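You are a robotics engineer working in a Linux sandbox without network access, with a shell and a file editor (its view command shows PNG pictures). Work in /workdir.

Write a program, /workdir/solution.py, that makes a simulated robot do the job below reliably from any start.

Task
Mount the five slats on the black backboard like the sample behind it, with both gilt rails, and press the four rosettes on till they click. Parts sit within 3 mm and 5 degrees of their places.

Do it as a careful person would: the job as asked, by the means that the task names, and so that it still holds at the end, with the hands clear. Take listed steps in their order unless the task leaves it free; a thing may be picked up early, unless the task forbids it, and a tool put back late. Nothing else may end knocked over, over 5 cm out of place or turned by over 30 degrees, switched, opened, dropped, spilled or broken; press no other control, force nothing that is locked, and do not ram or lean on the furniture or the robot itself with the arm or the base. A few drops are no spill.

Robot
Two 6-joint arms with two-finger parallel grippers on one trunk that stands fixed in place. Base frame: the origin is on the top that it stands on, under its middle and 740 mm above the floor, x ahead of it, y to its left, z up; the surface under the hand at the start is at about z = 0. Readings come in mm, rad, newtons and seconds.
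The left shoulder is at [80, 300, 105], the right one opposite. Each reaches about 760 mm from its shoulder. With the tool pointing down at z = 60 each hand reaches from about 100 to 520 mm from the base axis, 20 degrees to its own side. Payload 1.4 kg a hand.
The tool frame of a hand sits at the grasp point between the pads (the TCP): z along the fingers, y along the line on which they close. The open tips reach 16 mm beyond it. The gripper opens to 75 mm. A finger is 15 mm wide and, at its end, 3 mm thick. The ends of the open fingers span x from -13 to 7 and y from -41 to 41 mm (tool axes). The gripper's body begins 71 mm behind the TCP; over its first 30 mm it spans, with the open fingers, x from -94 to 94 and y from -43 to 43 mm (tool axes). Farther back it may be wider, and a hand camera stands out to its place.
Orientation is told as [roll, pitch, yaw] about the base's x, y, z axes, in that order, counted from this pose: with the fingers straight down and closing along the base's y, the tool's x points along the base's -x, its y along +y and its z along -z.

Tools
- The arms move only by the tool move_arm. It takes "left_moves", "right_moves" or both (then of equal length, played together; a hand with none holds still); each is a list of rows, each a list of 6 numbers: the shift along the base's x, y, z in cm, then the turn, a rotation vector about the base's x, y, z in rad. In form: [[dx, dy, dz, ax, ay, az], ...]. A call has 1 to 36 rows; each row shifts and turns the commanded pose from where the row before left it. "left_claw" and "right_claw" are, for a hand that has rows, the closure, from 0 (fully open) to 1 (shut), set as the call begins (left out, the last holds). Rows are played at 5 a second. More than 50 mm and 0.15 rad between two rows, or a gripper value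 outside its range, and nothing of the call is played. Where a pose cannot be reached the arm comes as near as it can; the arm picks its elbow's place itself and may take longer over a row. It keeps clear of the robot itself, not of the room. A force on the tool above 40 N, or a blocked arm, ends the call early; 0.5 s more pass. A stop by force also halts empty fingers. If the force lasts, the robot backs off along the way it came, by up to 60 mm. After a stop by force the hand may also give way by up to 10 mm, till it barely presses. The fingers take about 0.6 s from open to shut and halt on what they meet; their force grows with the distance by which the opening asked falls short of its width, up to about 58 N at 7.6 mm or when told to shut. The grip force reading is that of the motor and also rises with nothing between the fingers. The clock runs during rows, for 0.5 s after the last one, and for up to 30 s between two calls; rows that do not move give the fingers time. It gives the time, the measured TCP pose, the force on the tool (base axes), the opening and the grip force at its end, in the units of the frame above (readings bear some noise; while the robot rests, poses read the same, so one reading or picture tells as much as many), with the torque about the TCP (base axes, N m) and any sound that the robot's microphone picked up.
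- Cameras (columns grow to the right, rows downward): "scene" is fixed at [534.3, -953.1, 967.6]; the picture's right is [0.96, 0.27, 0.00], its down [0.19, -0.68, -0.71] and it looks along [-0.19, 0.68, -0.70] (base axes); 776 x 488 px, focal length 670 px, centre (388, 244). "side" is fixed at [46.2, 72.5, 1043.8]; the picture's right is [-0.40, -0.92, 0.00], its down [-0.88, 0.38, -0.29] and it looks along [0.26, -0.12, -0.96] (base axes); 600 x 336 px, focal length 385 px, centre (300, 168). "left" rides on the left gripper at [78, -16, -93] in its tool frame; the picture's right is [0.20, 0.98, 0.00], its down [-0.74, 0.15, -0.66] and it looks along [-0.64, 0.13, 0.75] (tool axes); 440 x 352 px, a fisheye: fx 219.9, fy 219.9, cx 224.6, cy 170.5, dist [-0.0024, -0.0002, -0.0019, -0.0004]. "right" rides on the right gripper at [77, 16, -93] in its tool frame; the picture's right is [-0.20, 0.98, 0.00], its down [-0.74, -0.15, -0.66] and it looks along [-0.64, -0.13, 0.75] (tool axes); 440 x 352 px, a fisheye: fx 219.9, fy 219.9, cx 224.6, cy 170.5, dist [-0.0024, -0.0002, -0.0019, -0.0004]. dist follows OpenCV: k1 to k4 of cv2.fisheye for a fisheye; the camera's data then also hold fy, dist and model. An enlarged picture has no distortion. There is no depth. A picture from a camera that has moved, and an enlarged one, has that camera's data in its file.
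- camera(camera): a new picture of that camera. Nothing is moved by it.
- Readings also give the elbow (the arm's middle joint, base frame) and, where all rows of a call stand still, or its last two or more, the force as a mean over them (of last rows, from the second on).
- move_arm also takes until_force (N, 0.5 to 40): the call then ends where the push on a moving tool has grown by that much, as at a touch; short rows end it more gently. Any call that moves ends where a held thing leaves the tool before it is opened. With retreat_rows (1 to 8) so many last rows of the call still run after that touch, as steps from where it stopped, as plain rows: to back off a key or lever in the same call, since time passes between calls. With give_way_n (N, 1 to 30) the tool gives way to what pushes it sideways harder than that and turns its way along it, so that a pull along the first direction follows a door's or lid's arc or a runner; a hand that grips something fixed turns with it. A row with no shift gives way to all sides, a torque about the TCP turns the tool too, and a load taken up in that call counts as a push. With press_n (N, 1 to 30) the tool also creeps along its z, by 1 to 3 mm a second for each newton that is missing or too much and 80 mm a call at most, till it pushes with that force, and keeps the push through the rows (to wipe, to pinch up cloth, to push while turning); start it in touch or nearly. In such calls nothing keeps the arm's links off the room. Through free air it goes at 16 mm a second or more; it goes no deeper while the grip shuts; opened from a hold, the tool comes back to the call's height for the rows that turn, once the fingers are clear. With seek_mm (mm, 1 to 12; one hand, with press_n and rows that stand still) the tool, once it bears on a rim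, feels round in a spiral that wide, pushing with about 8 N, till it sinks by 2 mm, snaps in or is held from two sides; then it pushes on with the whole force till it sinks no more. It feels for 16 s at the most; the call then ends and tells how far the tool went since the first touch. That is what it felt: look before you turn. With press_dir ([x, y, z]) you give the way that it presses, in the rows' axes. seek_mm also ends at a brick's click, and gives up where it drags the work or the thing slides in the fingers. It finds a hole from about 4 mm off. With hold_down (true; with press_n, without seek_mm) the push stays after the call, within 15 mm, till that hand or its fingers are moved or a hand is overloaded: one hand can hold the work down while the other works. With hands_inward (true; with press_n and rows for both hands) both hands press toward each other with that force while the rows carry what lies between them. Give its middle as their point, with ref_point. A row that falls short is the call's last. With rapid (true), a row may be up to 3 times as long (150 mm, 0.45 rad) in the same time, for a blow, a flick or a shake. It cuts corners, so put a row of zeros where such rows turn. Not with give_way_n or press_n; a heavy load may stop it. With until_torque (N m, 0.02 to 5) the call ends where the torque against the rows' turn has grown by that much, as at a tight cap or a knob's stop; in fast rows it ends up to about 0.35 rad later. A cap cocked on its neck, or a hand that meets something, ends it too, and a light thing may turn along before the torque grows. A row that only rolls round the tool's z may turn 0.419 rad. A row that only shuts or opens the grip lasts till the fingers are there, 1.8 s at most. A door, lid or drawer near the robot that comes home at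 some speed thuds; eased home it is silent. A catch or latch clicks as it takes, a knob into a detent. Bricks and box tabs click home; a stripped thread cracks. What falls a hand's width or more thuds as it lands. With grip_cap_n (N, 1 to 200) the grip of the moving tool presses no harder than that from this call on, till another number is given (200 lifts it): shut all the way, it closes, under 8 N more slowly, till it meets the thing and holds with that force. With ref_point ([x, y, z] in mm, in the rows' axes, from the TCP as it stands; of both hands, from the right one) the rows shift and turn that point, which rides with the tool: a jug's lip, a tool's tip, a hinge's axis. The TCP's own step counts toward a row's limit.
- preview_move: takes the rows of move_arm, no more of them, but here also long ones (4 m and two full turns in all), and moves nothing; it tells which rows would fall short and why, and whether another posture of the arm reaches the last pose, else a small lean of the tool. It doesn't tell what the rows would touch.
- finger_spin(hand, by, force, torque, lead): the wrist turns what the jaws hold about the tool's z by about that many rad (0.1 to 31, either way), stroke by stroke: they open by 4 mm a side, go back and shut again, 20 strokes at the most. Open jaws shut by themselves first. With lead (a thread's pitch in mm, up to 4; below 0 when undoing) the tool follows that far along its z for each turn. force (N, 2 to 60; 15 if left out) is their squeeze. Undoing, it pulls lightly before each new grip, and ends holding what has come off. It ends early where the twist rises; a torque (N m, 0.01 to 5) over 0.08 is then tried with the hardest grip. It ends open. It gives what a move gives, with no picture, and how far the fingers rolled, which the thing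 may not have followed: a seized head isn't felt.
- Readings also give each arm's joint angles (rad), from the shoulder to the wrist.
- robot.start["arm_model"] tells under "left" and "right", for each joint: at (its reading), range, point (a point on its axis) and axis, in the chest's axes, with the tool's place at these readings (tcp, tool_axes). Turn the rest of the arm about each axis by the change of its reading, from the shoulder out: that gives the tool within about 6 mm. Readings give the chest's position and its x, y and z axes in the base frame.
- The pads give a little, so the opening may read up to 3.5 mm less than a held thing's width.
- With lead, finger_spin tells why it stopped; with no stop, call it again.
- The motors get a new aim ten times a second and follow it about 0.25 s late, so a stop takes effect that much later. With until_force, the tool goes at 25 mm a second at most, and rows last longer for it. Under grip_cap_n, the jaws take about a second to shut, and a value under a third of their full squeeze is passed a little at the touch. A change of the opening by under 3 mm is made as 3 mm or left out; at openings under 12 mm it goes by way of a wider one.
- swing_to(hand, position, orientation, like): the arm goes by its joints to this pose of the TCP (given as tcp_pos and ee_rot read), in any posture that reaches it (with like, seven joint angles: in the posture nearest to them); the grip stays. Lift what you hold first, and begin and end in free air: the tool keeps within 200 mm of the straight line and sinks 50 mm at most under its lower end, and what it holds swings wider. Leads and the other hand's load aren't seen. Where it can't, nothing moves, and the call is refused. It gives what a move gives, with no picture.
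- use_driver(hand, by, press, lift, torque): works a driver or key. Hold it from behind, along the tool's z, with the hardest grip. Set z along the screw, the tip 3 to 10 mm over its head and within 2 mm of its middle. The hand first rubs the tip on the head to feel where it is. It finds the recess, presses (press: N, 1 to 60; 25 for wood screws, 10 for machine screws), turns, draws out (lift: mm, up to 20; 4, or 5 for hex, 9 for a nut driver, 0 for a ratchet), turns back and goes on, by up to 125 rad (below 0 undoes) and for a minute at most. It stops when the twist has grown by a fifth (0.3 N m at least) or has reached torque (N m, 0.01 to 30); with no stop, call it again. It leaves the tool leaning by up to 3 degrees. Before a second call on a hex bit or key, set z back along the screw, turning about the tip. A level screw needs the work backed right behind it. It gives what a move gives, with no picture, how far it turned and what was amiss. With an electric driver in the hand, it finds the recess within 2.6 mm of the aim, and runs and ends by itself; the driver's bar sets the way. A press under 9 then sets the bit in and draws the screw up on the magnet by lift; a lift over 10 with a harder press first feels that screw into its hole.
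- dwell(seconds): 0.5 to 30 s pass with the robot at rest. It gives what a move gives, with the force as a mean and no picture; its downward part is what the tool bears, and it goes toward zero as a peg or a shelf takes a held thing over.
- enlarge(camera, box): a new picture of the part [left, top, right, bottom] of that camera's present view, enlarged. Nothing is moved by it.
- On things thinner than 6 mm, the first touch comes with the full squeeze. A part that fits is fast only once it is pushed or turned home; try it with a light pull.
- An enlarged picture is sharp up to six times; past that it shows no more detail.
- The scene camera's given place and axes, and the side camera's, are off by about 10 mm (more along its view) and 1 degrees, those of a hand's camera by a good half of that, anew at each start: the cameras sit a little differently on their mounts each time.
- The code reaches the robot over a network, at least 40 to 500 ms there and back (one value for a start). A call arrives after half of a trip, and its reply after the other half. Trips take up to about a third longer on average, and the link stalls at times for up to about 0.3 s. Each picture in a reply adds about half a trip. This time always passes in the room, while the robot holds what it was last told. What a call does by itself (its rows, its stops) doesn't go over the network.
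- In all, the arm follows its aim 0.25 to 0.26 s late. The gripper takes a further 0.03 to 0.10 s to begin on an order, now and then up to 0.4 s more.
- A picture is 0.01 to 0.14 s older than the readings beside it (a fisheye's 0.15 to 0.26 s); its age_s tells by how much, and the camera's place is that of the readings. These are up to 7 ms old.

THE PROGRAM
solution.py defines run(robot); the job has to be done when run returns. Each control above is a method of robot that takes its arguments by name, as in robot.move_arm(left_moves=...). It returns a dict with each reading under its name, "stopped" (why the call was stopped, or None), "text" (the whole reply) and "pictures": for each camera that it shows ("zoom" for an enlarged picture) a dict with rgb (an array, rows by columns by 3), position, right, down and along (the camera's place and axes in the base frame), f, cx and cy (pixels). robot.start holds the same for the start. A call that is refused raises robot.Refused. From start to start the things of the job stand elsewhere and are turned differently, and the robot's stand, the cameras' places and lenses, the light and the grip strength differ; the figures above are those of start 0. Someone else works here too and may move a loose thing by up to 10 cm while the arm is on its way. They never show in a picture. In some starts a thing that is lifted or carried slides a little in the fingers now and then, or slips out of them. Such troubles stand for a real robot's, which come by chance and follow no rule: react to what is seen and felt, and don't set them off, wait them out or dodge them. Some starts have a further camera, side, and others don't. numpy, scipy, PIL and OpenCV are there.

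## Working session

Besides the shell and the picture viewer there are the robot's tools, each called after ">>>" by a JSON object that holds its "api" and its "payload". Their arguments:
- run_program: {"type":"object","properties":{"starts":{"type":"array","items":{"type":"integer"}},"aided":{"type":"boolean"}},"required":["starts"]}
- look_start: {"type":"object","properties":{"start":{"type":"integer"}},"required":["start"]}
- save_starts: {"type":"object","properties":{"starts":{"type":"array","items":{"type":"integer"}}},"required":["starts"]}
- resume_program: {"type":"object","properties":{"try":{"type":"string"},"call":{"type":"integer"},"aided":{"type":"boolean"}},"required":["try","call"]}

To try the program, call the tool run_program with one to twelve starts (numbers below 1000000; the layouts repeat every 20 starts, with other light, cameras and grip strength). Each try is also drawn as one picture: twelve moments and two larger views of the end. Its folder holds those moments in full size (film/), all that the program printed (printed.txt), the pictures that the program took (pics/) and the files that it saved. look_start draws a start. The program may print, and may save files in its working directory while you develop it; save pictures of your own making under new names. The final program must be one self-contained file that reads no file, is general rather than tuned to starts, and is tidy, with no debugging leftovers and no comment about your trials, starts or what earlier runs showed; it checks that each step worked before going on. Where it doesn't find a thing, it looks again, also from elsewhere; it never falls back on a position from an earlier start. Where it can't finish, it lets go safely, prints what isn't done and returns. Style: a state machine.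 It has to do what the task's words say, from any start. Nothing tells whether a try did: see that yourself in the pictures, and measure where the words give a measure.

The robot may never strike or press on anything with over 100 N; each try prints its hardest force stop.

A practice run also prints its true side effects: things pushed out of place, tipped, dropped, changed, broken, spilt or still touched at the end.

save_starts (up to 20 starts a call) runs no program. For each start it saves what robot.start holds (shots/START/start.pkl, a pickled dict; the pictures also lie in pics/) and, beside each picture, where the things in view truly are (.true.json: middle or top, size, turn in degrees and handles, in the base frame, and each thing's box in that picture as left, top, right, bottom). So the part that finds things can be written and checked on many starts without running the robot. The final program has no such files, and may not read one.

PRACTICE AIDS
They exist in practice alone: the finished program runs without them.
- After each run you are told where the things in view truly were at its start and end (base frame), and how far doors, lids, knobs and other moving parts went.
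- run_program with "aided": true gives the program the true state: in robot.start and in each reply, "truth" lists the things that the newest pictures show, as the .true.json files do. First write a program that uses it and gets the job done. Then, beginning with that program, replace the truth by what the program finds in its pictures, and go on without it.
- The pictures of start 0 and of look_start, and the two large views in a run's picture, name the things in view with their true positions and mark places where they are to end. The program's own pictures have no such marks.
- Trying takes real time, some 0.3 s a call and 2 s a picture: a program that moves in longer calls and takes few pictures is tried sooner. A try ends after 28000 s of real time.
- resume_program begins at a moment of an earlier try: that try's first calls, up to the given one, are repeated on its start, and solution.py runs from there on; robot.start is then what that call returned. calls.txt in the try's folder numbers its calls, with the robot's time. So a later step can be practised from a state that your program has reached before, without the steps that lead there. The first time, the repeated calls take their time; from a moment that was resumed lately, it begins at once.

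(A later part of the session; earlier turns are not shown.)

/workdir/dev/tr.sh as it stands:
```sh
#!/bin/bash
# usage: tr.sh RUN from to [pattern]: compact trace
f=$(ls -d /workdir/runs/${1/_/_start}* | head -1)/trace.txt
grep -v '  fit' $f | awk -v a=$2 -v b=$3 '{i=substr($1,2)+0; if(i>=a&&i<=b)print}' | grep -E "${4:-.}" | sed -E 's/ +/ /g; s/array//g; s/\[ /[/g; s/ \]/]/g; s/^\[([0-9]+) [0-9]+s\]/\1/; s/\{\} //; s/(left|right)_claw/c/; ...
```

>>> {"api": "run_program", "payload": {"starts": [254,402,507,530,561,588]}}

```text
start 254: the program ran to its end; ended at 407 s after 157 calls; force stops 0; side effects: none; picture: runs/024_start254/film.png
truly, at the start (base frame, mm): small red slat middle [305.0, -318.0, 6.0], turned -90.0 degrees; small blue slat middle [322.0, 202.0, 6.0], turned -87.0 degrees; small purple slat middle [324.0, -230.0, 6.0], turned -86.0 degrees; small green slat middle [261.0, 370.0, 6.0], turned -83.0 degrees; small orange slat middle [362.0, 297.0, 6.0], turned -92.0 degrees; gilt rail middle [498.0, 223.0, 6.0], turned -93.0 degrees; gilt rail middle [480.0, -189.0, 6.0], turned -90.0 degrees; red rosette middle [600.0, 237.0, 9.0], turned -144.0 degrees; red rosette middle [640.0, 186.0, 9.0], turned 102.0 degrees; red rosette middle [586.0, -228.0, 9.0], turned -129.0 degrees; red rosette middle [542.0, -280.0, 9.0], turned 60.0 degrees; medium butterfly key middle [369.0, -427.0, 11.0], turned -86.0 degrees; brass thumb nut middle [464.0, -428.0, 8.0], turned 90.0 degrees; large butterfly key middle [264.0, -427.0, 11.0], turned -95.0 degrees; brass thumb nut middle [464.0, -491.0, 8.0], turned 90.0 degrees; pale batten middle [314.0, -493.0, 9.0], turned -89.0 degrees
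truly, at the end (base frame, mm): small red slat middle [316.0, 96.0, 26.0], turned -90.0 degrees; small blue slat middle [323.0, 42.0, 26.0], turned -90.0 degrees; small purple slat middle [327.0, -12.0, 26.0], turned -90.0 degrees; small green slat middle [228.0, 295.0, 6.0], turned -78.0 degrees; small orange slat middle [316.0, -120.0, 26.0], turned -90.0 degrees; gilt rail middle [498.0, 223.0, 6.0], turned -93.0 degrees; gilt rail middle [480.0, -189.0, 6.0], turned -90.0 degrees; red rosette middle [600.0, 237.0, 9.0], turned -144.0 degrees; red rosette middle [640.0, 186.0, 9.0], turned 102.0 degrees; red rosette middle [586.0, -228.0, 9.0], turned -129.0 degrees; red rosette middle [542.0, -280.0, 9.0], turned 60.0 degrees; large butterfly key middle [264.0, -427.0, 11.0], turned -95.0 degrees; medium butterfly key middle [369.0, -427.0, 11.0], turned -86.0 degrees; pale batten middle [314.0, -493.0, 9.0], turned -89.0 degrees; brass thumb nut middle [464.0, -428.0, 8.0], turned 90.0 degrees; brass thumb nut middle [464.0, -491.0, 8.0], turned 90.0 degrees
Not done: a green slat is not mounted.
Not done: a gilt rail is not mounted.
Not done: a gilt rail is not mounted.
Not done: a rosette is not mounted.
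Not done: a rosette is not mounted.
Not done: a rosette is not mounted.
Not done: a rosette is not mounted.

start 402: the program ran to its end; ended at 971 s after 406 calls; force stops 0; side effects: none; picture: runs/024_start402/film.png
truly, at the start (base frame, mm): small red slat middle [266.0, -260.0, 6.0], turned -93.0 degrees; small blue slat middle [240.0, 266.0, 6.0], turned -87.0 degrees; small purple slat middle [280.0, -191.0, 6.0], turned -87.0 degrees; small green slat middle [220.0, 432.0, 6.0], turned -89.0 degrees; small orange slat middle [311.0, 354.0, 6.0], turned -97.0 degrees; gilt rail middle [450.0, 219.0, 6.0], turned -85.0 degrees; gilt rail middle [432.0, -144.0, 6.0], turned -91.0 degrees; red rosette middle [594.0, 230.0, 9.0], turned -112.0 degrees; red rosette middle [526.0, 299.0, 9.0], turned -44.0 degrees; red rosette middle [528.0, -230.0, 9.0], turned 79.0 degrees; brass thumb nut middle [414.0, -378.0, 8.0], turned 90.0 degrees; medium butterfly key middle [319.0, -377.0, 11.0], turned -86.0 degrees; brass thumb nut middle [414.0, -441.0, 8.0], turned 90.0 degrees; pale batten middle [264.0, -443.0, 9.0], turned -89.0 degrees; large butterfly key middle [214.0, -377.0, 11.0], turned -95.0 degrees; thick white washer middle [424.0, -503.0, 4.0], turned 90.0 degrees
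truly, at the end (base frame, mm): small red slat middle [267.0, 146.0, 26.0], turned -90.0 degrees; small blue slat middle [273.0, 93.0, 26.0], turned -90.0 degrees; small purple slat middle [277.0, 39.0, 26.0], turned -90.0 degrees; small green slat middle [273.0, -16.0, 26.0], turned -90.0 degrees; small orange slat middle [267.0, -70.0, 26.0], turned -90.0 degrees; gilt rail middle [295.0, 38.0, 38.0], turned -90.0 degrees; gilt rail middle [199.0, 39.0, 38.0], turned -90.0 degrees; red rosette middle [294.0, 186.0, 53.0], turned -104.0 degrees; red rosette middle [199.0, -110.0, 53.0], turned -120.0 degrees; red rosette middle [199.0, 186.0, 53.0], turned -179.0 degrees; red rosette middle [294.0, -110.0, 53.0], turned 155.0 degrees; large butterfly key middle [214.0, -377.0, 11.0], turned -95.0 degrees; medium butterfly key middle [319.0, -377.0, 11.0], turned -86.0 degrees; pale batten middle [264.0, -443.0, 9.0], turned -89.0 degrees; brass thumb nut middle [414.0, -378.0, 8.0], turned 90.0 degrees; brass thumb nut middle [414.0, -441.0, 8.0], turned 90.0 degrees

start 507: the program ran to its end; ended at 1059 s after 410 calls; force stops 0; side effects: none; picture: runs/024_start507/film.png
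truly, at the start (base frame, mm): small red slat middle [272.0, -250.0, 6.0], turned -77.0 degrees; small blue slat middle [330.0, 312.0, 6.0], turned -99.0 degrees; small purple slat middle [263.0, -139.0, 6.0], turned -81.0 degrees; small green slat middle [310.0, 452.0, 6.0], turned -93.0 degrees; small orange slat middle [312.0, 388.0, 6.0], turned -92.0 degrees; gilt rail middle [512.0, 253.0, 6.0], turned -91.0 degrees; gilt rail middle [484.0, -95.0, 6.0], turned -93.0 degrees; red rosette middle [599.0, 321.0, 9.0], turned 94.0 degrees; red rosette middle [657.0, 289.0, 9.0], turned 83.0 degrees; red rosette middle [608.0, -143.0, 9.0], turned -37.0 degrees; red rosette middle [535.0, -174.0, 9.0], turned 74.0 degrees; medium butterfly key middle [369.0, -327.0, 11.0], turned -86.0 degrees; brass thumb nut middle [464.0, -328.0, 8.0], turned 90.0 degrees; brass thumb nut middle [464.0, -391.0, 8.0], turned 90.0 degrees; pale batten middle [314.0, -393.0, 9.0], turned -89.0 degrees; large butterfly key middle [264.0, -327.0, 11.0], turned -95.0 degrees
truly, at the end (base frame, mm): small red slat middle [317.0, 196.0, 26.0], turned -90.0 degrees; small blue slat middle [323.0, 142.0, 26.0], turned -90.0 degrees; small purple slat middle [327.0, 88.0, 26.0], turned -90.0 degrees; small green slat middle [323.0, 34.0, 26.0], turned -90.0 degrees; small orange slat middle [317.0, -20.0, 26.0], turned -90.0 degrees; gilt rail middle [344.0, 88.0, 38.0], turned -90.0 degrees; gilt rail middle [249.0, 88.0, 38.0], turned -90.0 degrees; red rosette middle [249.0, -60.0, 53.0], turned 34.0 degrees; red rosette middle [249.0, 236.0, 53.0], turned 86.0 degrees; red rosette middle [344.0, 236.0, 53.0], turned 111.0 degrees; red rosette middle [344.0, -60.0, 53.0],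 turned 74.0 degrees; large butterfly key middle [264.0, -327.0, 11.0], turned -95.0 degrees; medium butterfly key middle [369.0, -327.0, 11.0], turned -86.0 degrees; pale batten middle [314.0, -393.0, 9.0], turned -89.0 degrees; brass thumb nut middle [464.0, -328.0, 8.0], turned 90.0 degrees; brass thumb nut middle [464.0, -391.0, 8.0], turned 90.0 degrees

start 530: the program ran to its end; ended at 993 s after 431 calls; force stops 0; side effects: none; picture: runs/024_start530/film.png
truly, at the start (base frame, mm): small red slat middle [310.0, -219.0, 6.0], turned -97.0 degrees; small blue slat middle [322.0, 302.0, 6.0], turned -93.0 degrees; small purple slat middle [257.0, -139.0, 6.0], turned -87.0 degrees; small green slat middle [297.0, 463.0, 6.0], turned -96.0 degrees; small orange slat middle [277.0, 368.0, 6.0], turned -93.0 degrees; gilt rail middle [501.0, 322.0, 6.0], turned -94.0 degrees; gilt rail middle [492.0, -121.0, 6.0], turned -90.0 degrees; red rosette middle [453.0, 425.0, 9.0], turned 99.0 degrees; red rosette middle [559.0, 340.0, 9.0], turned 107.0 degrees; red rosette middle [632.0, -111.0, 9.0], turned 68.0 degrees; red rosette middle [552.0, -164.0, 9.0], turned -14.0 degrees; medium butterfly key middle [369.0, -327.0, 11.0], turned -86.0 degrees; brass thumb nut middle [464.0, -328.0, 8.0], turned 90.0 degrees; brass thumb nut middle [464.0, -391.0, 8.0], turned 90.0 degrees; pale batten middle [314.0, -393.0, 9.0], turned -89.0 degrees; large butterfly key middle [264.0, -327.0, 11.0], turned -95.0 degrees
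truly, at the end (base frame, mm): small red slat middle [317.0, 196.0, 26.0], turned -90.0 degrees; small blue slat middle [323.0, 142.0, 26.0], turned -90.0 degrees; small purple slat middle [327.0, 89.0, 26.0], turned -90.0 degrees; small green slat middle [323.0, 34.0, 26.0], turned -90.0 degrees; small orange slat middle [317.0, -20.0, 26.0], turned -90.0 degrees; gilt rail middle [345.0, 89.0, 38.0], turned -90.0 degrees; gilt rail middle [249.0, 88.0, 38.0], turned -90.0 degrees; red rosette middle [344.0, 236.0, 53.0], turned 100.0 degrees; red rosette middle [249.0, -60.0, 53.0], turned 32.0 degrees; red rosette middle [249.0, 236.0, 53.0], turned -159.0 degrees; red rosette middle [344.0, -60.0, 53.0], turned -15.0 degrees; large butterfly key middle [264.0, -327.0, 11.0], turned -95.0 degrees; medium butterfly key middle [369.0, -327.0, 11.0], turned -86.0 degrees; pale batten middle [314.0, -393.0, 9.0], turned -89.0 degrees; brass thumb nut middle [464.0, -328.0, 8.0], turned 90.0 degrees; brass thumb nut middle [464.0, -391.0, 8.0], turned 90.0 degrees

start 561: the program ran to its end; ended at 811 s after 347 calls; force stops 0; side effects: none; picture: runs/024_start561/film.png
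truly, at the start (base frame, mm): small red slat middle [325.0, -271.0, 6.0], turned -85.0 degrees; small blue slat middle [237.0, 253.0, 6.0], turned -88.0 degrees; small purple slat middle [263.0, -180.0, 6.0], turned -98.0 degrees; small green slat middle [265.0, 415.0, 6.0], turned -94.0 degrees; small orange slat middle [282.0, 325.0, 6.0], turned -95.0 degrees; gilt rail middle [428.0, 224.0, 6.0], turned -90.0 degrees; gilt rail middle [447.0, -140.0, 6.0], turned -90.0 degrees; red rosette middle [553.0, 230.0, 9.0], turned 64.0 degrees; red rosette middle [480.0, 280.0, 9.0], turned 122.0 degrees; red rosette middle [572.0, -179.0, 9.0], turned 116.0 degrees; red rosette middle [545.0, -234.0, 9.0], turned 108.0 degrees; brass thumb nut middle [414.0, -378.0, 8.0], turned 90.0 degrees; medium butterfly key middle [319.0, -377.0, 11.0], turned -86.0 degrees; brass thumb nut middle [414.0, -441.0, 8.0], turned 90.0 degrees; pale batten middle [264.0, -443.0, 9.0], turned -89.0 degrees; large butterfly key middle [214.0, -377.0, 11.0], turned -95.0 degrees
truly, at the end (base frame, mm): small red slat middle [267.0, 146.0, 26.0], turned -90.0 degrees; small blue slat middle [273.0, 92.0, 26.0], turned -90.0 degrees; small purple slat middle [277.0, 38.0, 26.0], turned -90.0 degrees; small green slat middle [273.0, -16.0, 26.0], turned -90.0 degrees; small orange slat middle [267.0, -70.0, 26.0], turned -90.0 degrees; gilt rail middle [199.0, 38.0, 38.0], turned -90.0 degrees; gilt rail middle [294.0, 38.0, 38.0], turned -90.0 degrees; red rosette middle [199.0, 186.0, 53.0], turned 65.0 degrees; red rosette middle [294.0, 186.0, 53.0], turned 45.0 degrees; red rosette middle [199.0, -110.0, 53.0], turned 116.0 degrees; red rosette middle [294.0, -110.0, 53.0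], turned 107.0 degrees; large butterfly key middle [214.0, -377.0, 11.0], turned -95.0 degrees; medium butterfly key middle [319.0, -377.0, 11.0], turned -86.0 degrees; pale batten middle [264.0, -443.0, 9.0], turned -89.0 degrees; brass thumb nut middle [414.0, -378.0, 8.0], turned 90.0 degrees; brass thumb nut middle [414.0, -441.0, 8.0], turned 90.0 degrees

start 588: the program ran to its end; ended at 1018 s after 397 calls; force stops 0; side effects: none; picture: runs/024_start588/film.png
truly, at the start (base frame, mm): small red slat middle [287.0, -383.0, 6.0], turned -73.0 degrees; small blue slat middle [313.0, 176.0, 6.0], turned -91.0 degrees; small purple slat middle [287.0, -284.0, 6.0], turned -91.0 degrees; small green slat middle [323.0, 314.0, 6.0], turned -87.0 degrees; small orange slat middle [238.0, 238.0, 6.0], turned -89.0 degrees; gilt rail middle [493.0, 151.0, 6.0], turned -85.0 degrees; gilt rail middle [497.0, -245.0, 6.0], turned -90.0 degrees; red rosette middle [590.0, 132.0, 9.0], turned 106.0 degrees; red rosette middle [576.0, 184.0, 9.0], turned -3.0 degrees; red rosette middle [440.0, -356.0, 9.0], turned 102.0 degrees; red rosette middle [585.0, -354.0, 9.0], turned -29.0 degrees; medium butterfly key middle [369.0, -477.0, 11.0], turned -86.0 degrees; brass thumb nut middle [464.0, -478.0, 8.0], turned 90.0 degrees; large butterfly key middle [264.0, -477.0, 11.0], turned -95.0 degrees; black backboard middle [329.0, -62.0, 29.0], turned -90.0 degrees; brass thumb nut middle [464.0, -541.0, 8.0], turned 90.0 degrees
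truly, at the end (base frame, mm): small red slat middle [316.0, 46.0, 26.0], turned -90.0 degrees; small blue slat middle [322.0, -8.0, 26.0], turned -90.0 degrees; small purple slat middle [327.0, -62.0, 26.0], turned -90.0 degrees; small green slat middle [322.0, -116.0, 26.0], turned -90.0 degrees; small orange slat middle [317.0, -170.0, 26.0], turned -90.0 degrees; gilt rail middle [249.0, -62.0, 38.0], turned -90.0 degrees; gilt rail middle [344.0, -62.0, 38.0], turned -90.0 degrees; red rosette middle [249.0, -210.0, 53.0], turned 15.0 degrees; red rosette middle [344.0, 86.0, 53.0], turned 12.0 degrees; red rosette middle [344.0, -210.0, 53.0], turned 104.0 degrees; red rosette middle [249.0, 86.0, 53.0], turned 31.0 degrees; large butterfly key middle [264.0, -477.0, 11.0], turned -95.0 degrees; medium butterfly key middle [369.0, -477.0, 11.0], turned -86.0 degrees; pale batten middle [314.0, -543.0, 9.0], turned -89.0 degrees; brass thumb nut middle [464.0, -478.0, 8.0], turned 90.0 degrees; brass thumb nut middle [464.0, -541.0, 8.0], turned 90.0 degrees
```

```bash
cd /workdir; grep -c -E "leant|blocked|out of reach" runs/024*/trace.txt | tr '\n' ' '; dev/sum.sh 024_254 | cut -c1-200; W=170 dev/tr.sh 024_254 108 126 | grep -A14 -m1 "CHOOSE" | head -30
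```

```text
runs/024_start254/trace.txt:0 runs/024_start402/trace.txt:0 runs/024_start507/trace.txt:0 runs/024_start530/trace.txt:0 runs/024_start561/trace.txt:0 runs/024_start588/trace.txt:0  SURVEY [red, blue, purple, green, orange] [243.62 -0.6 0. 0. 0. -0.07] f87 f90 f83 f81 f79 f95 f94 f100 f100 f95 f38
58 red R(-8,-306 y0 l20)->(0,108 y0) c3.2: Ap G C Al... Lo. Re!
76 orange L(52,312 y0 l20)->(0,-108 y0) c2.3: Ap G C Al... Lo. Re!
96 blue L(8,216 y0 l-0)->(0,54 y0) c3.1: Ap G C Al.. Lo. Re!
113 green L(-52,382 y6 l-0)->(0,-54 y0) c5.0: Ap? SEARCH f47 f81
121 green NONE SEARCH f81
122 green NONE SEARCH f82
123 green NONE SEARCH f82
124 green NONE SEARCH f81
125 purple R(3,-221 y6 l10)->(0,0 y0) c4.5: Ap G C Al... Lo. Re!
143 green NONE SEARCH f25 f81
148 green NONE SEARCH f82
149 green NONE SEARCH f81
150 green NONE SEARCH f82
151 green NONE SEARCH f82
152 green NONE SEARCH f82
153 green NONE SEARCH f82
154 green NONE SEARCH f82
155 green NONE SEARCH f82
156 FINISH end 407s
113 CHOOSE blue slat
113 plan green slat ('left', 'pick', ([-52.0, 382.1, 18.5]), ([6., -0., 0.]), 'to', ([0., -54., 20., 0., 0., 0.]), ([0., -0., 0.]), True, 5.0)
113 APPROACH green slat
114 mv l 6 [305.0, 26.9, 88.9] w 48.0 F [-0.4, 0.7, -1.4] 
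115 mv l 36 {'c': 0.3} [246.2, 373.2, 52.0] w 51.0 F None 
116 mv l 3 {'c': 0.3} [246.2, 373.2, 52.1] w 51.0 F [-0.3, -0.2, -0.1] 
117 measure green slat None d None sup [10, 15, 11, 15]
117 SEARCH green slat
118 find green slat [-99. 303. 0. 0. 0. 12.] likeness=47
119 mv l 6 [246.2, 372.8, 85.3] w 51.0 F [0.2, -0.5, -1.8] 
120 mv l 9 {'c': 0.0} [207.0, 297.4, 108.7] w 75.0 F [1.4, 0.4, 0.7] 
121 find green slat [-96. 306. 0. 0. 0. 12.] likeness=81
121 CHOOSE green slat
121 plan green slat None
121 SEARCH green slat
```

```bash
cd /workdir && ls && wc -l src/*.py && cat src/a_geometry.py src/c_models.py
```

```text
__pycache__
dev
pics
runs
shots
solution.py
src
start0
tmp
  133 src/a_geometry.py
  192 src/b_picture.py
  280 src/c_models.py
  247 src/d_arm.py
  310 src/e_seeing.py
  148 src/f_planning.py
  415 src/g_job.py
 1725 total
"""Mounts five slats and two rails on the backboard like the sample, and presses four rosettes on.

The arms' own readings are too coarse for the pins, so every step is steered by the hand cameras:
each arm is first calibrated on the backboard's pins, and each part is measured where it lies, in
the fingers and on its seat. Lengths are in millimetres. The world frame lies on the table under
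the middle of the pins, with x toward the sample and z up.
"""

import copy
import itertools
import re
from collections import Counter
from dataclasses import dataclass, field, replace
from enum import Enum, auto

import cv2
import numpy as np
from scipy.optimize import least_squares, linear_sum_assignment
from scipy.spatial import ConvexHull
from scipy.spatial.transform import Rotation

# ----------------------------------------------------------------------------
# Rigid poses (4 x 4 matrices) and convex bodies
# ----------------------------------------------------------------------------

UP = np.array([0.0, 0.0, 1.0])
TOOL_DOWN = np.diag([-1.0, 1.0, -1.0])
inv = np.linalg.inv
norm = np.linalg.norm


def unit(vectors):
    return vectors / (norm(vectors, axis=-1, keepdims=True) + 1e-12)


def rotation(vector):
    return cv2.Rodrigues(np.array(vector, float))[0]


def rotation_vector(frame):
    return Rotation.from_matrix(frame[:3, :3]).as_rotvec()


def pose(place, axes=None):
    result = np.eye(4)
    result[:3, 3] = place
    if axes is not None:
        result[:3, :3] = axes
    return result


def flat_pose(x, y, z, yaw=0.0):
    return pose([x, y, z], rotation(yaw * UP))


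def tool_pose(place, yaw=0.0, lean=0.0, roll=0.0):
    """Fingers down, facing along yaw, leaning forward by lean and sideways by roll."""
    return pose(place, Rotation.from_euler("xyz", [roll, -lean, yaw]).as_matrix() @ TOOL_DOWN)


def tool_angles(frame):
    """Yaw, lean and roll, as tool_pose takes them."""
    roll, pitch, yaw = Rotation.from_matrix(frame[:3, :3] @ TOOL_DOWN).as_euler("xyz")
    return np.array([yaw, -pitch, roll])


def apply(frame, points):
    return np.asarray(points, float) @ frame[:3, :3].T + frame[:3, 3]


def nudged(frame, twist):
    """The frame shifted and turned about its own origin, in its own axes."""
    return frame @ pose(twist[:3], rotation(twist[3:]))


def twist_between(start, end):
    """The twist with which nudged(start, twist) is end."""
    step = inv(start) @ end
    return np.r_[step[:3, 3], rotation_vector(step)]


def raised(frame, height):
    return pose(height * UP) @ frame


def yaw_of(frame):
    return np.arctan2(frame[1, 0], frame[0, 0])


def tilt_of(frame):
    return np.arccos(np.clip(frame[2, 2], -1.0, 1.0))


def wrapped(angle):
    return (angle + np.pi) % (2 * np.pi) - np.pi


def grid(*axes):
    return np.array(list(itertools.product(*axes)), float)


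def ring(radius, height, count=8):
    angle = np.arange(count) * 2 * np.pi / count
    return np.c_[radius * np.cos(angle), radius * np.sin(angle), np.full(count, height)]


class Solid:
    """A convex body: the hull of the given groups of corners."""

    def __init__(self, *corners):
        self.corners = np.vstack(corners)
        self.hull = ConvexHull(self.corners)
        self.planes = np.unique(self.hull.equations.round(4), axis=0)

    def skin(self, spacing=6.0):
        """Points along the body's edges."""
        edges = {tuple(sorted(pair)) for face in self.hull.simplices for pair in itertools.combinations(face, 2)}
        ends = self.corners[np.array(list(edges))]
        points = np.vstack([np.linspace(a, b, int(norm(b - a) / spacing) + 2) for a, b in ends])
        return np.unique(points.round(1), axis=0)

    def distance(self, points):
        """How far outside the points lie, at the least; negative inside."""
        return (points @ self.planes[:, :3].T + self.planes[:, 3]).max(axis=1)

    def hides(self, eye, points, margin):
        """Which of the points the body, grown by margin, hides from the eye."""
        start = self.planes[:, :3] @ eye + self.planes[:, 3] - margin
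        slope = (points - eye) @ self.planes[:, :3].T
        crossing = -start / np.where(np.abs(slope) < 1e-9, 1e-9, slope)
        enters = np.where(slope < 0, crossing, 0.0).max(axis=1)
        leaves = np.where(slope >= 0, crossing, 1.0).min(axis=1)
        return enters < leaves


# ----------------------------------------------------------------------------
# Colours and shapes of the parts, the backboard, the sample and the hand
# ----------------------------------------------------------------------------

WARM = np.array([1.0, 0.0, -0.9])
RUDDY = np.array([1.0, -1.35, 0.0])
BRIGHT = np.array([0.4, 0.4, 0.2])
GILT = np.r_[0.15 * WARM, 1.0]
WARM_GREY = np.array([1.06, 1.0, 0.96])

# Hue and its tolerance in degrees, and the saturation from which on a colour counts.
PAINTS = {"red": (5, 10, 0.48), "orange": (22, 6, 0.55), "gold": (36, 9, 0.47),
          "green": (120, 35, 0.25), "blue": (216, 20, 0.3), "purple": (288, 40, 0.19)}

BOARD_FACE = 20.0
THICKNESS = 12.0
HOLE_RADIUS = 3.65


def paint_share(colours, paint):
    """How well each of a two-dimensional array of colours matches a paint, from 0 to 1."""
    hue, saturation, value = np.moveaxis(cv2.cvtColor(colours.astype(np.float32), cv2.COLOR_RGB2HSV), -1, 0)
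    middle, tolerance, least = PAINTS[paint]
    off = ((hue - middle + 180) % 360 - 180) / tolerance
    return np.exp(-off ** 4) * np.clip((saturation - least) / 0.08 + 0.5, 0, 1) * np.clip(value / 12 - 1, 0, 1)


@dataclass
class Patch:
    """A rounded rectangle of paint along a part's middle line."""

    paint: str
    start: float
    end: float
    width: float
    rounding: float = 0.0
    weight: float = 1.0

    def distance(self, points):
        corner = np.array([self.end - self.start, self.width]) / 2 - self.rounding
        beyond = np.abs(points[..., :2] - [(self.start + self.end) / 2, 0]) - corner
        return norm(np.maximum(beyond, 0), axis=-1) + np.minimum(beyond.max(axis=-1), 0) - self.rounding


@dataclass(eq=False)
class Grasp:
    """The tool's pose in a part's frame, and how awkward it is."""

    pose: np.ndarray
    cost: float

    @staticmethod
    def at(place, yaw, lean, roll=0.0, cost=0.0):
        """A grasp with the middle of the pads' ends on the place; the angles are in degrees."""
        tool = tool_pose(place, *np.radians([yaw, lean, roll])) @ pose(-Gripper.pad)
        return Grasp(tool, cost + abs(lean) / 10 + abs(roll) / 4)


class Gripper:
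    """The hand's shape in the tool frame."""

    full_opening = 75.0
    pad = np.array([-1.0, 0.0, 11.0])
    # A finger's sections: z, far x, near x and thickness.
    sections = [(16.0, -5.3, 4.5, 2.7), (10.0, -13.0, 4.5, 3.8), (-11.0, -31.5, 4.5, 7.6),
                (-30.0, -48.0, 4.5, 15.6), (-45.0, -73.0, 4.5, 22.0), (-60.0, -90.0, 8.0, 23.0)]
    body = Solid(grid([-94, 8], [-43, 43], [-90, -60]), grid([-94, -60], [-17, 17], [-110]))
    roll_axis = np.array([-44.5, 0.0, 0.0])
    wrist = Solid(ring(32, -90) + roll_axis, ring(42, -270) + roll_axis)

    @classmethod
    def fingers(cls, opening, first=0, last=6):
        return [Solid(*(grid([far, near], side * (opening / 2 + np.array([0, thick])), [z])
                        for z, far, near, thick in cls.sections[first:last])) for side in (1, -1)]

    @classmethod
    def motor(cls, roll):
        """The wrist's motor, which does not roll with the hand."""
        return Solid(grid([-99, 30], [-30, 30], [-196, -138]) @ rotation(-roll * UP) + cls.roll_axis)

    @classmethod
    def outline(cls, opening):
        outlines = []
        for side in (1, -1):
            outer = [[near, side * (opening / 2 + thick), z] for z, _, near, thick in cls.sections[:5]]
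            inner = [[far, side * (opening / 2 + max(-z, 0) / 16), z] for z, far, _, _ in cls.sections[:4]]
            corners = np.array((inner[::-1] + outer)[::-side])
            outlines += [line_outline(a, b, int(norm(b - a) / 2.5), -BRIGHT) for a, b in zip(corners, corners[1:])]
        return Outline.joined(outlines)


class Slat:
    """Frame: underneath, midway between the holes, x toward the gilt head."""

    width = 40.0
    height = THICKNESS
    paint_height = THICKNESS
    least_support = 0.6
    doubt_in_fingers = (4, 2, 2.5, 0.04, 0.06, 0.05)
    foot = -72.5
    hem = 52.5
    holes = grid([-47.5, 47.5], [0], [0])
    pressed = False
    plunge = 9.0
    details = []
    turns = (0.0,)
    yaws = np.radians(np.arange(0, 360, 6))
    # Lanes between the pins, and crosswise in front of the board, where a slat changes ends.
    stops = ([flat_pose(0, y, BOARD_FACE) for y in (27, -27, 81, -81)]
             + [flat_pose(-128, y, 0, yaw) for y in (40, -40) for yaw in (np.pi / 2, -np.pi / 2)])
    lengths = {"red": 186.0, "blue": 197.0, "purple": 206.0, "green": 197.0, "orange": 186.0}
    channels = {"red": RUDDY, "blue": (-1.0, 0.0, 1.0), "purple": (1.0, -2.0, 1.0),
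                "green": (-1.0, 1.5, -0.5), "orange": RUDDY}
    grasps = [Grasp.at([x, 0, 7.5], yaw, lean, cost=abs(x - 12) / 10)
              for x, yaw, lean in grid([12, -10, 30, 45, 60, 80], [0, 180], [0, 10, 20, -10])]

    def __init__(self, colour):
        self.name = f"{colour} slat"
        head, half, robe = self.foot + self.lengths[colour], self.width / 2, np.array(self.channels[colour])
        neck = head - half
        self.patches = [Patch(colour, self.foot, self.hem, self.width, weight=0.7),
                        Patch("gold", self.hem, head, self.width, rounding=10.0, weight=0.3)]
        self.robe = Outline.joined([
            line_outline([self.foot + 2, -half, 0], [self.hem - 2, -half, 0], 26, robe, 0.5),
            line_outline([self.hem - 2, half, 0], [self.foot + 2, half, 0], 26, robe, 0.5),
            line_outline([self.foot, half - 2, 0], [self.foot, 2 - half, 0], 10, robe, 0.7),
            line_outline([self.hem, 6, 0], [self.hem, half - 2, 0], 5, [0, -1, 0]),
            line_outline([self.hem, 2 - half, 0], [self.hem, -6, 0], 5, [0, -1, 0]),
            arc_outline(self.holes[0], HOLE_RADIUS, 2 * np.pi, 0, 14, robe),
            arc_outline(self.holes[1], HOLE_RADIUS, 1.8 * np.pi, 0.2 * np.pi, 12, robe)])
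        self.head = Outline.joined([
            line_outline([self.hem + 3, -half, 0], [neck, -half, 0], 5, WARM, 0.3),
            line_outline([neck, half, 0], [self.hem + 3, half, 0], 5, WARM, 0.3),
            arc_outline([neck, 0, 0], half, -np.pi / 2, np.pi / 2, 14, WARM, 0.5)])
        plan = np.vstack([ring(half, 0) + [neck, 0, 0], grid([self.foot], [-half, half], [0])])
        self.solid = Solid(plan, plan + self.height * UP)

    def outline(self, eye):
        side_shows = (np.cross(self.head.tangents, UP) * (eye - self.head.points)).sum(axis=1) > 0
        return Outline.joined([self.robe, self.head.only(~side_shows)]).moved(pose(self.height * UP))


class Rail:
    """Frame: underneath, midway between the holes, x along the rail."""

    name = "gilt rail"
    length = 320.0
    width = 16.0
    height = THICKNESS
    paint_height = 7.0
    least_support = 0.6
    # Only one end shows while it is held, which tells little of its height and slant.
    doubt_in_fingers = (4, 2, 0.3, 0.002, 0.002, 0.05)
    holes = grid([-148, 148], [0], [0])
    pressed = False
    plunge = 21.0
    details = [ring(14, THICKNESS) + hole for hole in holes]
    turns = (0.0, np.pi)
    stops = [flat_pose(x, y, 0, np.pi / 2) for x, y in ((190, 120), (190, -120), (-120, 0))]
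    yaws = np.radians(np.arange(0, 180, 3))
    patches = [Patch("gold", -length / 2, length / 2, width)]
    solid = Solid(grid([-length / 2, length / 2], [-width / 2, width / 2], [0, height]))
    # The camera sees the nearer hole only from a grasp close to it.
    grasps = [Grasp.at([-end * x, 0, 8.0], 90 - 90 * end, lean, cost=abs(x - 80) / 10 + 10 * (x < 60))
              for x, end, lean in grid([80, 68, 95, 40, 0], [1, -1], [0, 10, 20])]

    def outline(self, eye):
        top = self.height * UP
        corners = np.array([[-1, -1, 0], [1, -1, 0], [1, 1, 0], [-1, 1, 0]]) * [self.length / 2, self.width / 2, 0]
        outlines = [arc_outline(hole + top, HOLE_RADIUS, 2 * np.pi, 0, 14, WARM, 0.3) for hole in self.holes]
        for start, end in zip(corners, np.roll(corners, -1, axis=0)):
            count = 70 if norm(end - start) > self.width else 6
            level = 0.0 if np.cross(end - start, UP) @ (eye - start) > 0 else top
            outlines.append(line_outline(start + level, end + level, count, GILT, 0.5))
        return Outline.joined(outlines)


class Rosette:
    """Frame: underneath its middle, x toward one of its twelve ribs."""

    name = "rosette"
    width = 24.0
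    height = 16.5
    paint_height = 7.0
    least_support = 0.5
    doubt_in_fingers = (4, 2, 2.5, 0.04, 0.06, 0.05)
    pressed = True
    plunge = 9.0
    details = [np.vstack([ring(13, 0), ring(13, 10)])]
    holes = np.zeros((1, 3))
    turns = tuple(np.radians(np.arange(0, 360, 15)))
    yaws = (0.0,)
    stops = [flat_pose(x, y, 0) for x, y in ((110, 235), (110, -235), (170, 260), (170, -260), (195, 0))]
    patches = [Patch("red", -11.5, 11.5, 23.0, rounding=11.5, weight=1.0)]
    profile = np.array([(12.9, 0.0), (12.9, 2.8), (12.9, 5.6), (12.9, 8.3), (11.2, 10.5), (7.8, 13.1),
                        (5.2, 13.2), (3.4, 15.9), (1.0, height)])
    solid = Solid(ring(12.0, 0.0, 12), ring(12.0, 9.0, 12), ring(4.5, height, 12))
    # The steep and the rolled grasps get at a rosette that lies against the sample's stand.
    attitudes = np.vstack([grid([0, 10, 20, 30, 37, -10, -20], [0]), grid([44, 48], [0, 10, -10])])
    grasps = [Grasp.at(rotation(np.radians(yaw) * UP) @ [-lean / 18, 0, 8.3 + abs(lean) / 50], yaw, lean, roll)
              for yaw, (lean, roll) in itertools.product(range(0, 360, 15), attitudes)]

    def __init__(self):
        level = np.arange(0, len(self.profile) - 0.9, 0.125)
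        radius, height = (np.interp(level, range(len(self.profile)), column) for column in self.profile.T)
        spokes = ring(1.0, 0.0, 240)
        ribbed = spokes * (0.91 + 0.09 * np.abs(np.arange(240) % 20 / 10 - 1) ** 1.4)[:, None]
        self.surface = (radius[:, None, None] * ribbed + height[:, None, None] * UP).reshape(-1, 3)

    def outline(self, eye, count=120):
        """The silhouette: the outermost surface point in each direction round the line of sight."""
        sight = unit(UP * self.height / 2 - eye)
        across = unit(np.cross(sight, UP) + 1e-9)
        along = np.cross(across, sight)
        offsets = self.surface - eye
        flat = (offsets @ across + 1j * (offsets @ along)) / (offsets @ sight)
        sector = np.round(np.angle(flat) / (2 * np.pi) * count).astype(int) % count
        order = np.lexsort((np.abs(flat), sector))
        rim = order[np.r_[np.diff(sector[order]) > 0, True]]
        way = np.roll(flat[rim], -1) - np.roll(flat[rim], 1)
        return Outline.of(self.surface[rim], unit(np.outer(way.real, across) + np.outer(way.imag, along)), RUDDY, 0.5)


class Backboard:
    """The backboard with its pins and posts, in the world frame."""

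    face = BOARD_FACE
    pin_height = 9.0
    post_height = 33.0
    rows = (-47.5, 47.5)
    columns = (108.0, 54.0, 0.0, -54.0, -108.0)
    pins = grid(rows, columns, [face])
    posts = grid(rows, [148.0, -148.0], [face])
    slab = Solid(grid([-82, 149], [-165, 165], [2, face]))
    brackets = [Solid(grid(xs, ys, [0, 18]))
                for xs, ys in itertools.product([(-97, -47), (114, 164)], [(130, 179.5), (-130, -179.5)])]
    pin = Solid(ring(3.0, 0.0, 4), ring(3.0, pin_height, 4))
    post = Solid(ring(3.0, 0.0, 4), ring(3.0, post_height, 4))
    collar = Solid(ring(9.0, 0.0), ring(9.0, THICKNESS))
    studs = np.vstack([pins + UP * pin_height / 2, posts + UP * (THICKNESS + post_height) / 2])

    @classmethod
    def solids(cls):
        return ([(solid, np.eye(4)) for solid in [cls.slab] + cls.brackets] + [(cls.pin, pose(foot)) for foot in cls.pins]
                + [(solid, pose(foot)) for foot in cls.posts for solid in (cls.post, cls.collar)])

    @classmethod
    def outline(cls, eye):
        pin = [(2.9, 0.0), (2.9, cls.pin_height - 2.5), (1.8, cls.pin_height)]
        post = [(2.9, THICKNESS), (2.9, cls.post_height - 2.5), (1.8, cls.post_height)]
        return Outline.joined([turned_outline(foot, pin, eye, 14, WARM) for foot in cls.pins]
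                              + [turned_outline(foot, post, eye, 10, WARM, 0.6) for foot in cls.posts])

    @classmethod
    def slat_seats(cls):
        return [flat_pose(0, y, cls.face) for y in cls.columns]

    @classmethod
    def rail_seats(cls):
        return [flat_pose(x, 0, cls.face + THICKNESS, np.pi / 2) for x in cls.rows]

    @classmethod
    def rosette_seats(cls):
        return [pose(foot + 2 * THICKNESS * UP) for foot in cls.posts]


class Sample:
    """The finished piece on its stand. Frame: on the table under the middle of the stand's front."""

    # The sample's own backboard frame, and roughly where the stand is looked for.
    board = pose([69.5, 0.0, 116.0], rotation([0, -np.radians(65), 0])) @ pose(-Backboard.face * UP)
    behind_board = pose([243.0, 0.0, 0.0])
    stand = Solid(grid([0, 169], [-180, 180], [0, 30]))
    panel = Solid(apply(board, Backboard.slab.corners))
    slats = Solid(apply(board, grid([-73, 134], [-128, 128], [Backboard.face, Backboard.face + THICKNESS])))
    prop = Solid(grid([45, 155], [-125, 125], [30]), grid([155], [-125, 125], [240]))
    wall = Solid(grid([202, 230], [-600, 600], [0, 400]))
    solids = (stand, panel, slats, prop, wall)
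```

```bash
cd /workdir && cat src/f_planning.py
```

```text
# ----------------------------------------------------------------------------
# Planning: which arm takes a part how, and where it puts it
# ----------------------------------------------------------------------------

LIFT_HEIGHT = 48.0
TRAVEL_HEIGHT = 88.0
CLEAR_OF_SAMPLE = 105.0
TURNING_LINE = -15.0
FARTHEST_ACROSS = 270.0
FINGER_ROOM = 5.5


@dataclass
class Transfer:
    """One arm's carrying a part to a target, which lies on a seat or is a stop on the way."""

    arm: Arm
    grasp: Grasp
    source: np.ndarray
    target: np.ndarray
    seat: np.ndarray
    cost: float


def backed_off(tool, height):
    """A pose so much higher: straight up at first, then back along the fingers."""
    return nudged(raised(tool, min(height, 10.0)), [0, 0, max(height - 10.0, 0.0) / tool[2, 2], 0, 0, 0])


def way_out(tool, scene):
    """The poses that lead from a working pose up into free air, away from the sample."""
    rise = max(LIFT_HEIGHT - tool[2, 3], 0.0)
    lifted = backed_off(tool, rise)
    x, y, z = lifted[:3, 3]
    free = [min(x, scene.sample[0, 3] - CLEAR_OF_SAMPLE), y, max(z, TRAVEL_HEIGHT)]
    return [raised(tool, min(rise, 10.0)), lifted, pose(free, tool[:3, :3])]


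class Planner:
    """Plans the next transfer of one part in the scene as it stands."""

    def __init__(self, arms, scene, part):
        self.arms, self.scene, self.part = arms, scene, part
        self.solids = (Backboard.solids() + scene.sample_solids() + scene.part_solids(without=(part,))
                       + [solid for arm in arms for solid in arm.robot_solids()])
        self.backs = [inv(frame) for _, frame in self.solids]
        self.skins = [apply(frame, solid.skin()) for solid, frame in self.solids]
        self.tops = np.array([skin[:, 2].max() for skin in self.skins])
        opening = part.shape.width + 2 * FINGER_ROOM
        self.tips = Gripper.fingers(opening, 0, 3)
        self.hand = Gripper.fingers(opening, 2) + [Gripper.body, Gripper.wrist]
        self.known_costs = {}
        self.start = levelled(part.pose)

    def clearance(self, bodies, frame, floor):
        """How near the bodies at the frame come to the things that stand higher than the floor."""
        corners = apply(frame, np.vstack([body.corners for body in bodies]))
        low, high, back = corners.min(axis=0) - 15, corners.max(axis=0) + 15, inv(frame)
        nearest = 15.0 if floor else min(15.0, corners[:, 2].min())
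        for index in np.flatnonzero(self.tops > max(floor, low[2])):
            nearest = min(nearest, self.solids[index][0].distance(apply(self.backs[index], corners)).min())
            skin = self.skins[index]
            close = apply(back, skin[((skin > low) & (skin < high)).all(axis=1)])
            nearest = min([nearest] + [body.distance(close).min() for body in bodies if len(close)])
        return nearest

    def working_cost(self, arm, tool, floor):
        """How awkward it is for the arm to work at a tool pose; infinite if it can't."""
        key = (arm.hand, tool.round(2).tobytes())
        if key not in self.known_costs:
            self.known_costs[key] = np.inf
            angles, miss = arm.solve(tool, margin=0.08)
            above, lifted, free = way_out(tool, self.scene)
            reaches = miss < 1.0 and max(arm.solve(step)[1] for step in (lifted, free)) < 4.0
            if reaches and arm.side * tool[1, 3] > -FARTHEST_ACROSS:
                steps = [tool, above, lifted] + arm.between(lifted, free, 30.0)
                hand = self.hand + [arm.lens, Gripper.motor(angles[5])]
                tips_room = min(self.clearance(self.tips, step, floor + 4) for step in steps)
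                hand_room = min(self.clearance(hand, step, 0) for step in steps)
                if tips_room > -3.0 and hand_room > 2.0:
                    slack = np.minimum(angles - arm.linkage.limits[0], arm.linkage.limits[1] - angles)
                    squeeze = max(7.0 - tips_room, 7.0 - hand_room / 2, 0)
                    self.known_costs[key] = 25 * np.maximum(0.4 - slack, 0).sum() + squeeze ** 2 / 3
        return self.known_costs[key]

    def taking_cost(self, arm, grasp, source):
        """How awkward it is to take the part from a pose; the sample should not hide it from the camera."""
        tool = source @ grasp.pose
        eye, corners = (backed_off(tool, 30.0) @ arm.eye)[:3, 3], apply(source, self.part.shape.solid.corners)
        hidden = [solid.hides(apply(inv(frame), eye), apply(inv(frame), corners), -3.0)
                  for solid, frame in self.scene.sample_solids()]
        return grasp.cost + self.working_cost(arm, tool, source[2, 3]) + 20 * np.any(hidden, axis=0).mean()

    def carrying_way(self, arm, grip, start, end):
        """The poses on the way between two tool poses, and whether the held part clears the tall things
        on it. Where the straight way won't do, the part is drawn back from the sample while it turns."""
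        ends = [way_out(tool, self.scene)[-1] for tool in (start, end)]
        for way in ([], [pose([TURNING_LINE, *tool[1:3, 3]], tool[:3, :3]) for tool in ends]):
            corners = [ends[0], *way, ends[1]]
            steps = [step for leg in zip(corners, corners[1:]) for step in arm.between(*leg, 30.0)]
            if (all(self.clearance([self.part.shape.solid], step @ grip, TRAVEL_HEIGHT - 20) > 10 for step in steps)
                    and all(arm.solve(step)[1] < 4.0 for step in way)):
                return way, True
        return way, False

    def best_transfer(self, source, targets, on_seat):
        """The least awkward transfer from a pose to one of the targets, or None."""
        shape, best, limit = self.part.shape, None, np.inf
        for grasp, arm in itertools.product(sorted(shape.grasps, key=lambda each: each.cost), self.arms):
            if grasp.cost >= limit or (on_seat and grasp.cost > 2.0 and shape.pressed):
                break
            taking = self.taking_cost(arm, grasp, source)
            taking += 5.0 * self.part.failed_grasps[grasp] * (source is self.start)
            for target, turn in itertools.product(targets, shape.turns) if taking < limit else ():
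                turned = target @ flat_pose(0, 0, 0, turn)
                tool = turned @ grasp.pose
                yaw = tool_angles(tool)[0]
                facing = abs(wrapped(yaw - arm.heading(tool))) / 10
                # A red rosette can't be told from a red slat, so the camera should look past it outward.
                facing += 10 * max(-np.sin(yaw) * np.sign(target[1, 3]), 0) * (on_seat and shape.pressed)
                cost = taking + facing + self.working_cost(arm, tool, target[2, 3])
                if cost < limit and self.carrying_way(arm, inv(grasp.pose), source @ grasp.pose, tool)[1]:
                    best, limit = Transfer(arm, grasp, source, turned, target if on_seat else None, cost), cost
        return best

    def stops(self):
        """Free places where the part can be laid down to be taken anew, by either arm."""
        body = [self.part.shape.solid]
        return [stop for stop in self.part.shape.stops if self.clearance(body, stop, stop[2, 3] + 4) > 3.0]

    def next_transfer(self):
        """The first transfer of the cheapest route to a seat, or None if there is no route."""
        seats = self.scene.free_seats(self.part)
        routes, best, limit = [(0.0, None, self.start)], None, np.inf
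        for _ in range(3):
            for cost, first, place in routes:
                last = self.best_transfer(place, seats, on_seat=True)
                if last and cost + last.cost < limit:
                    best, limit = first or last, cost + last.cost
            onward = []
            for stop in self.stops():
                legs = [(cost + 6.0 + leg.cost, first or leg, stop) for cost, first, place in routes
                        if cost + 6.0 < limit and place is not stop and (leg := self.best_transfer(place, [stop], False))]
                onward += [min(legs, key=lambda route: route[0])] if legs else []
            routes = onward
        return best
```

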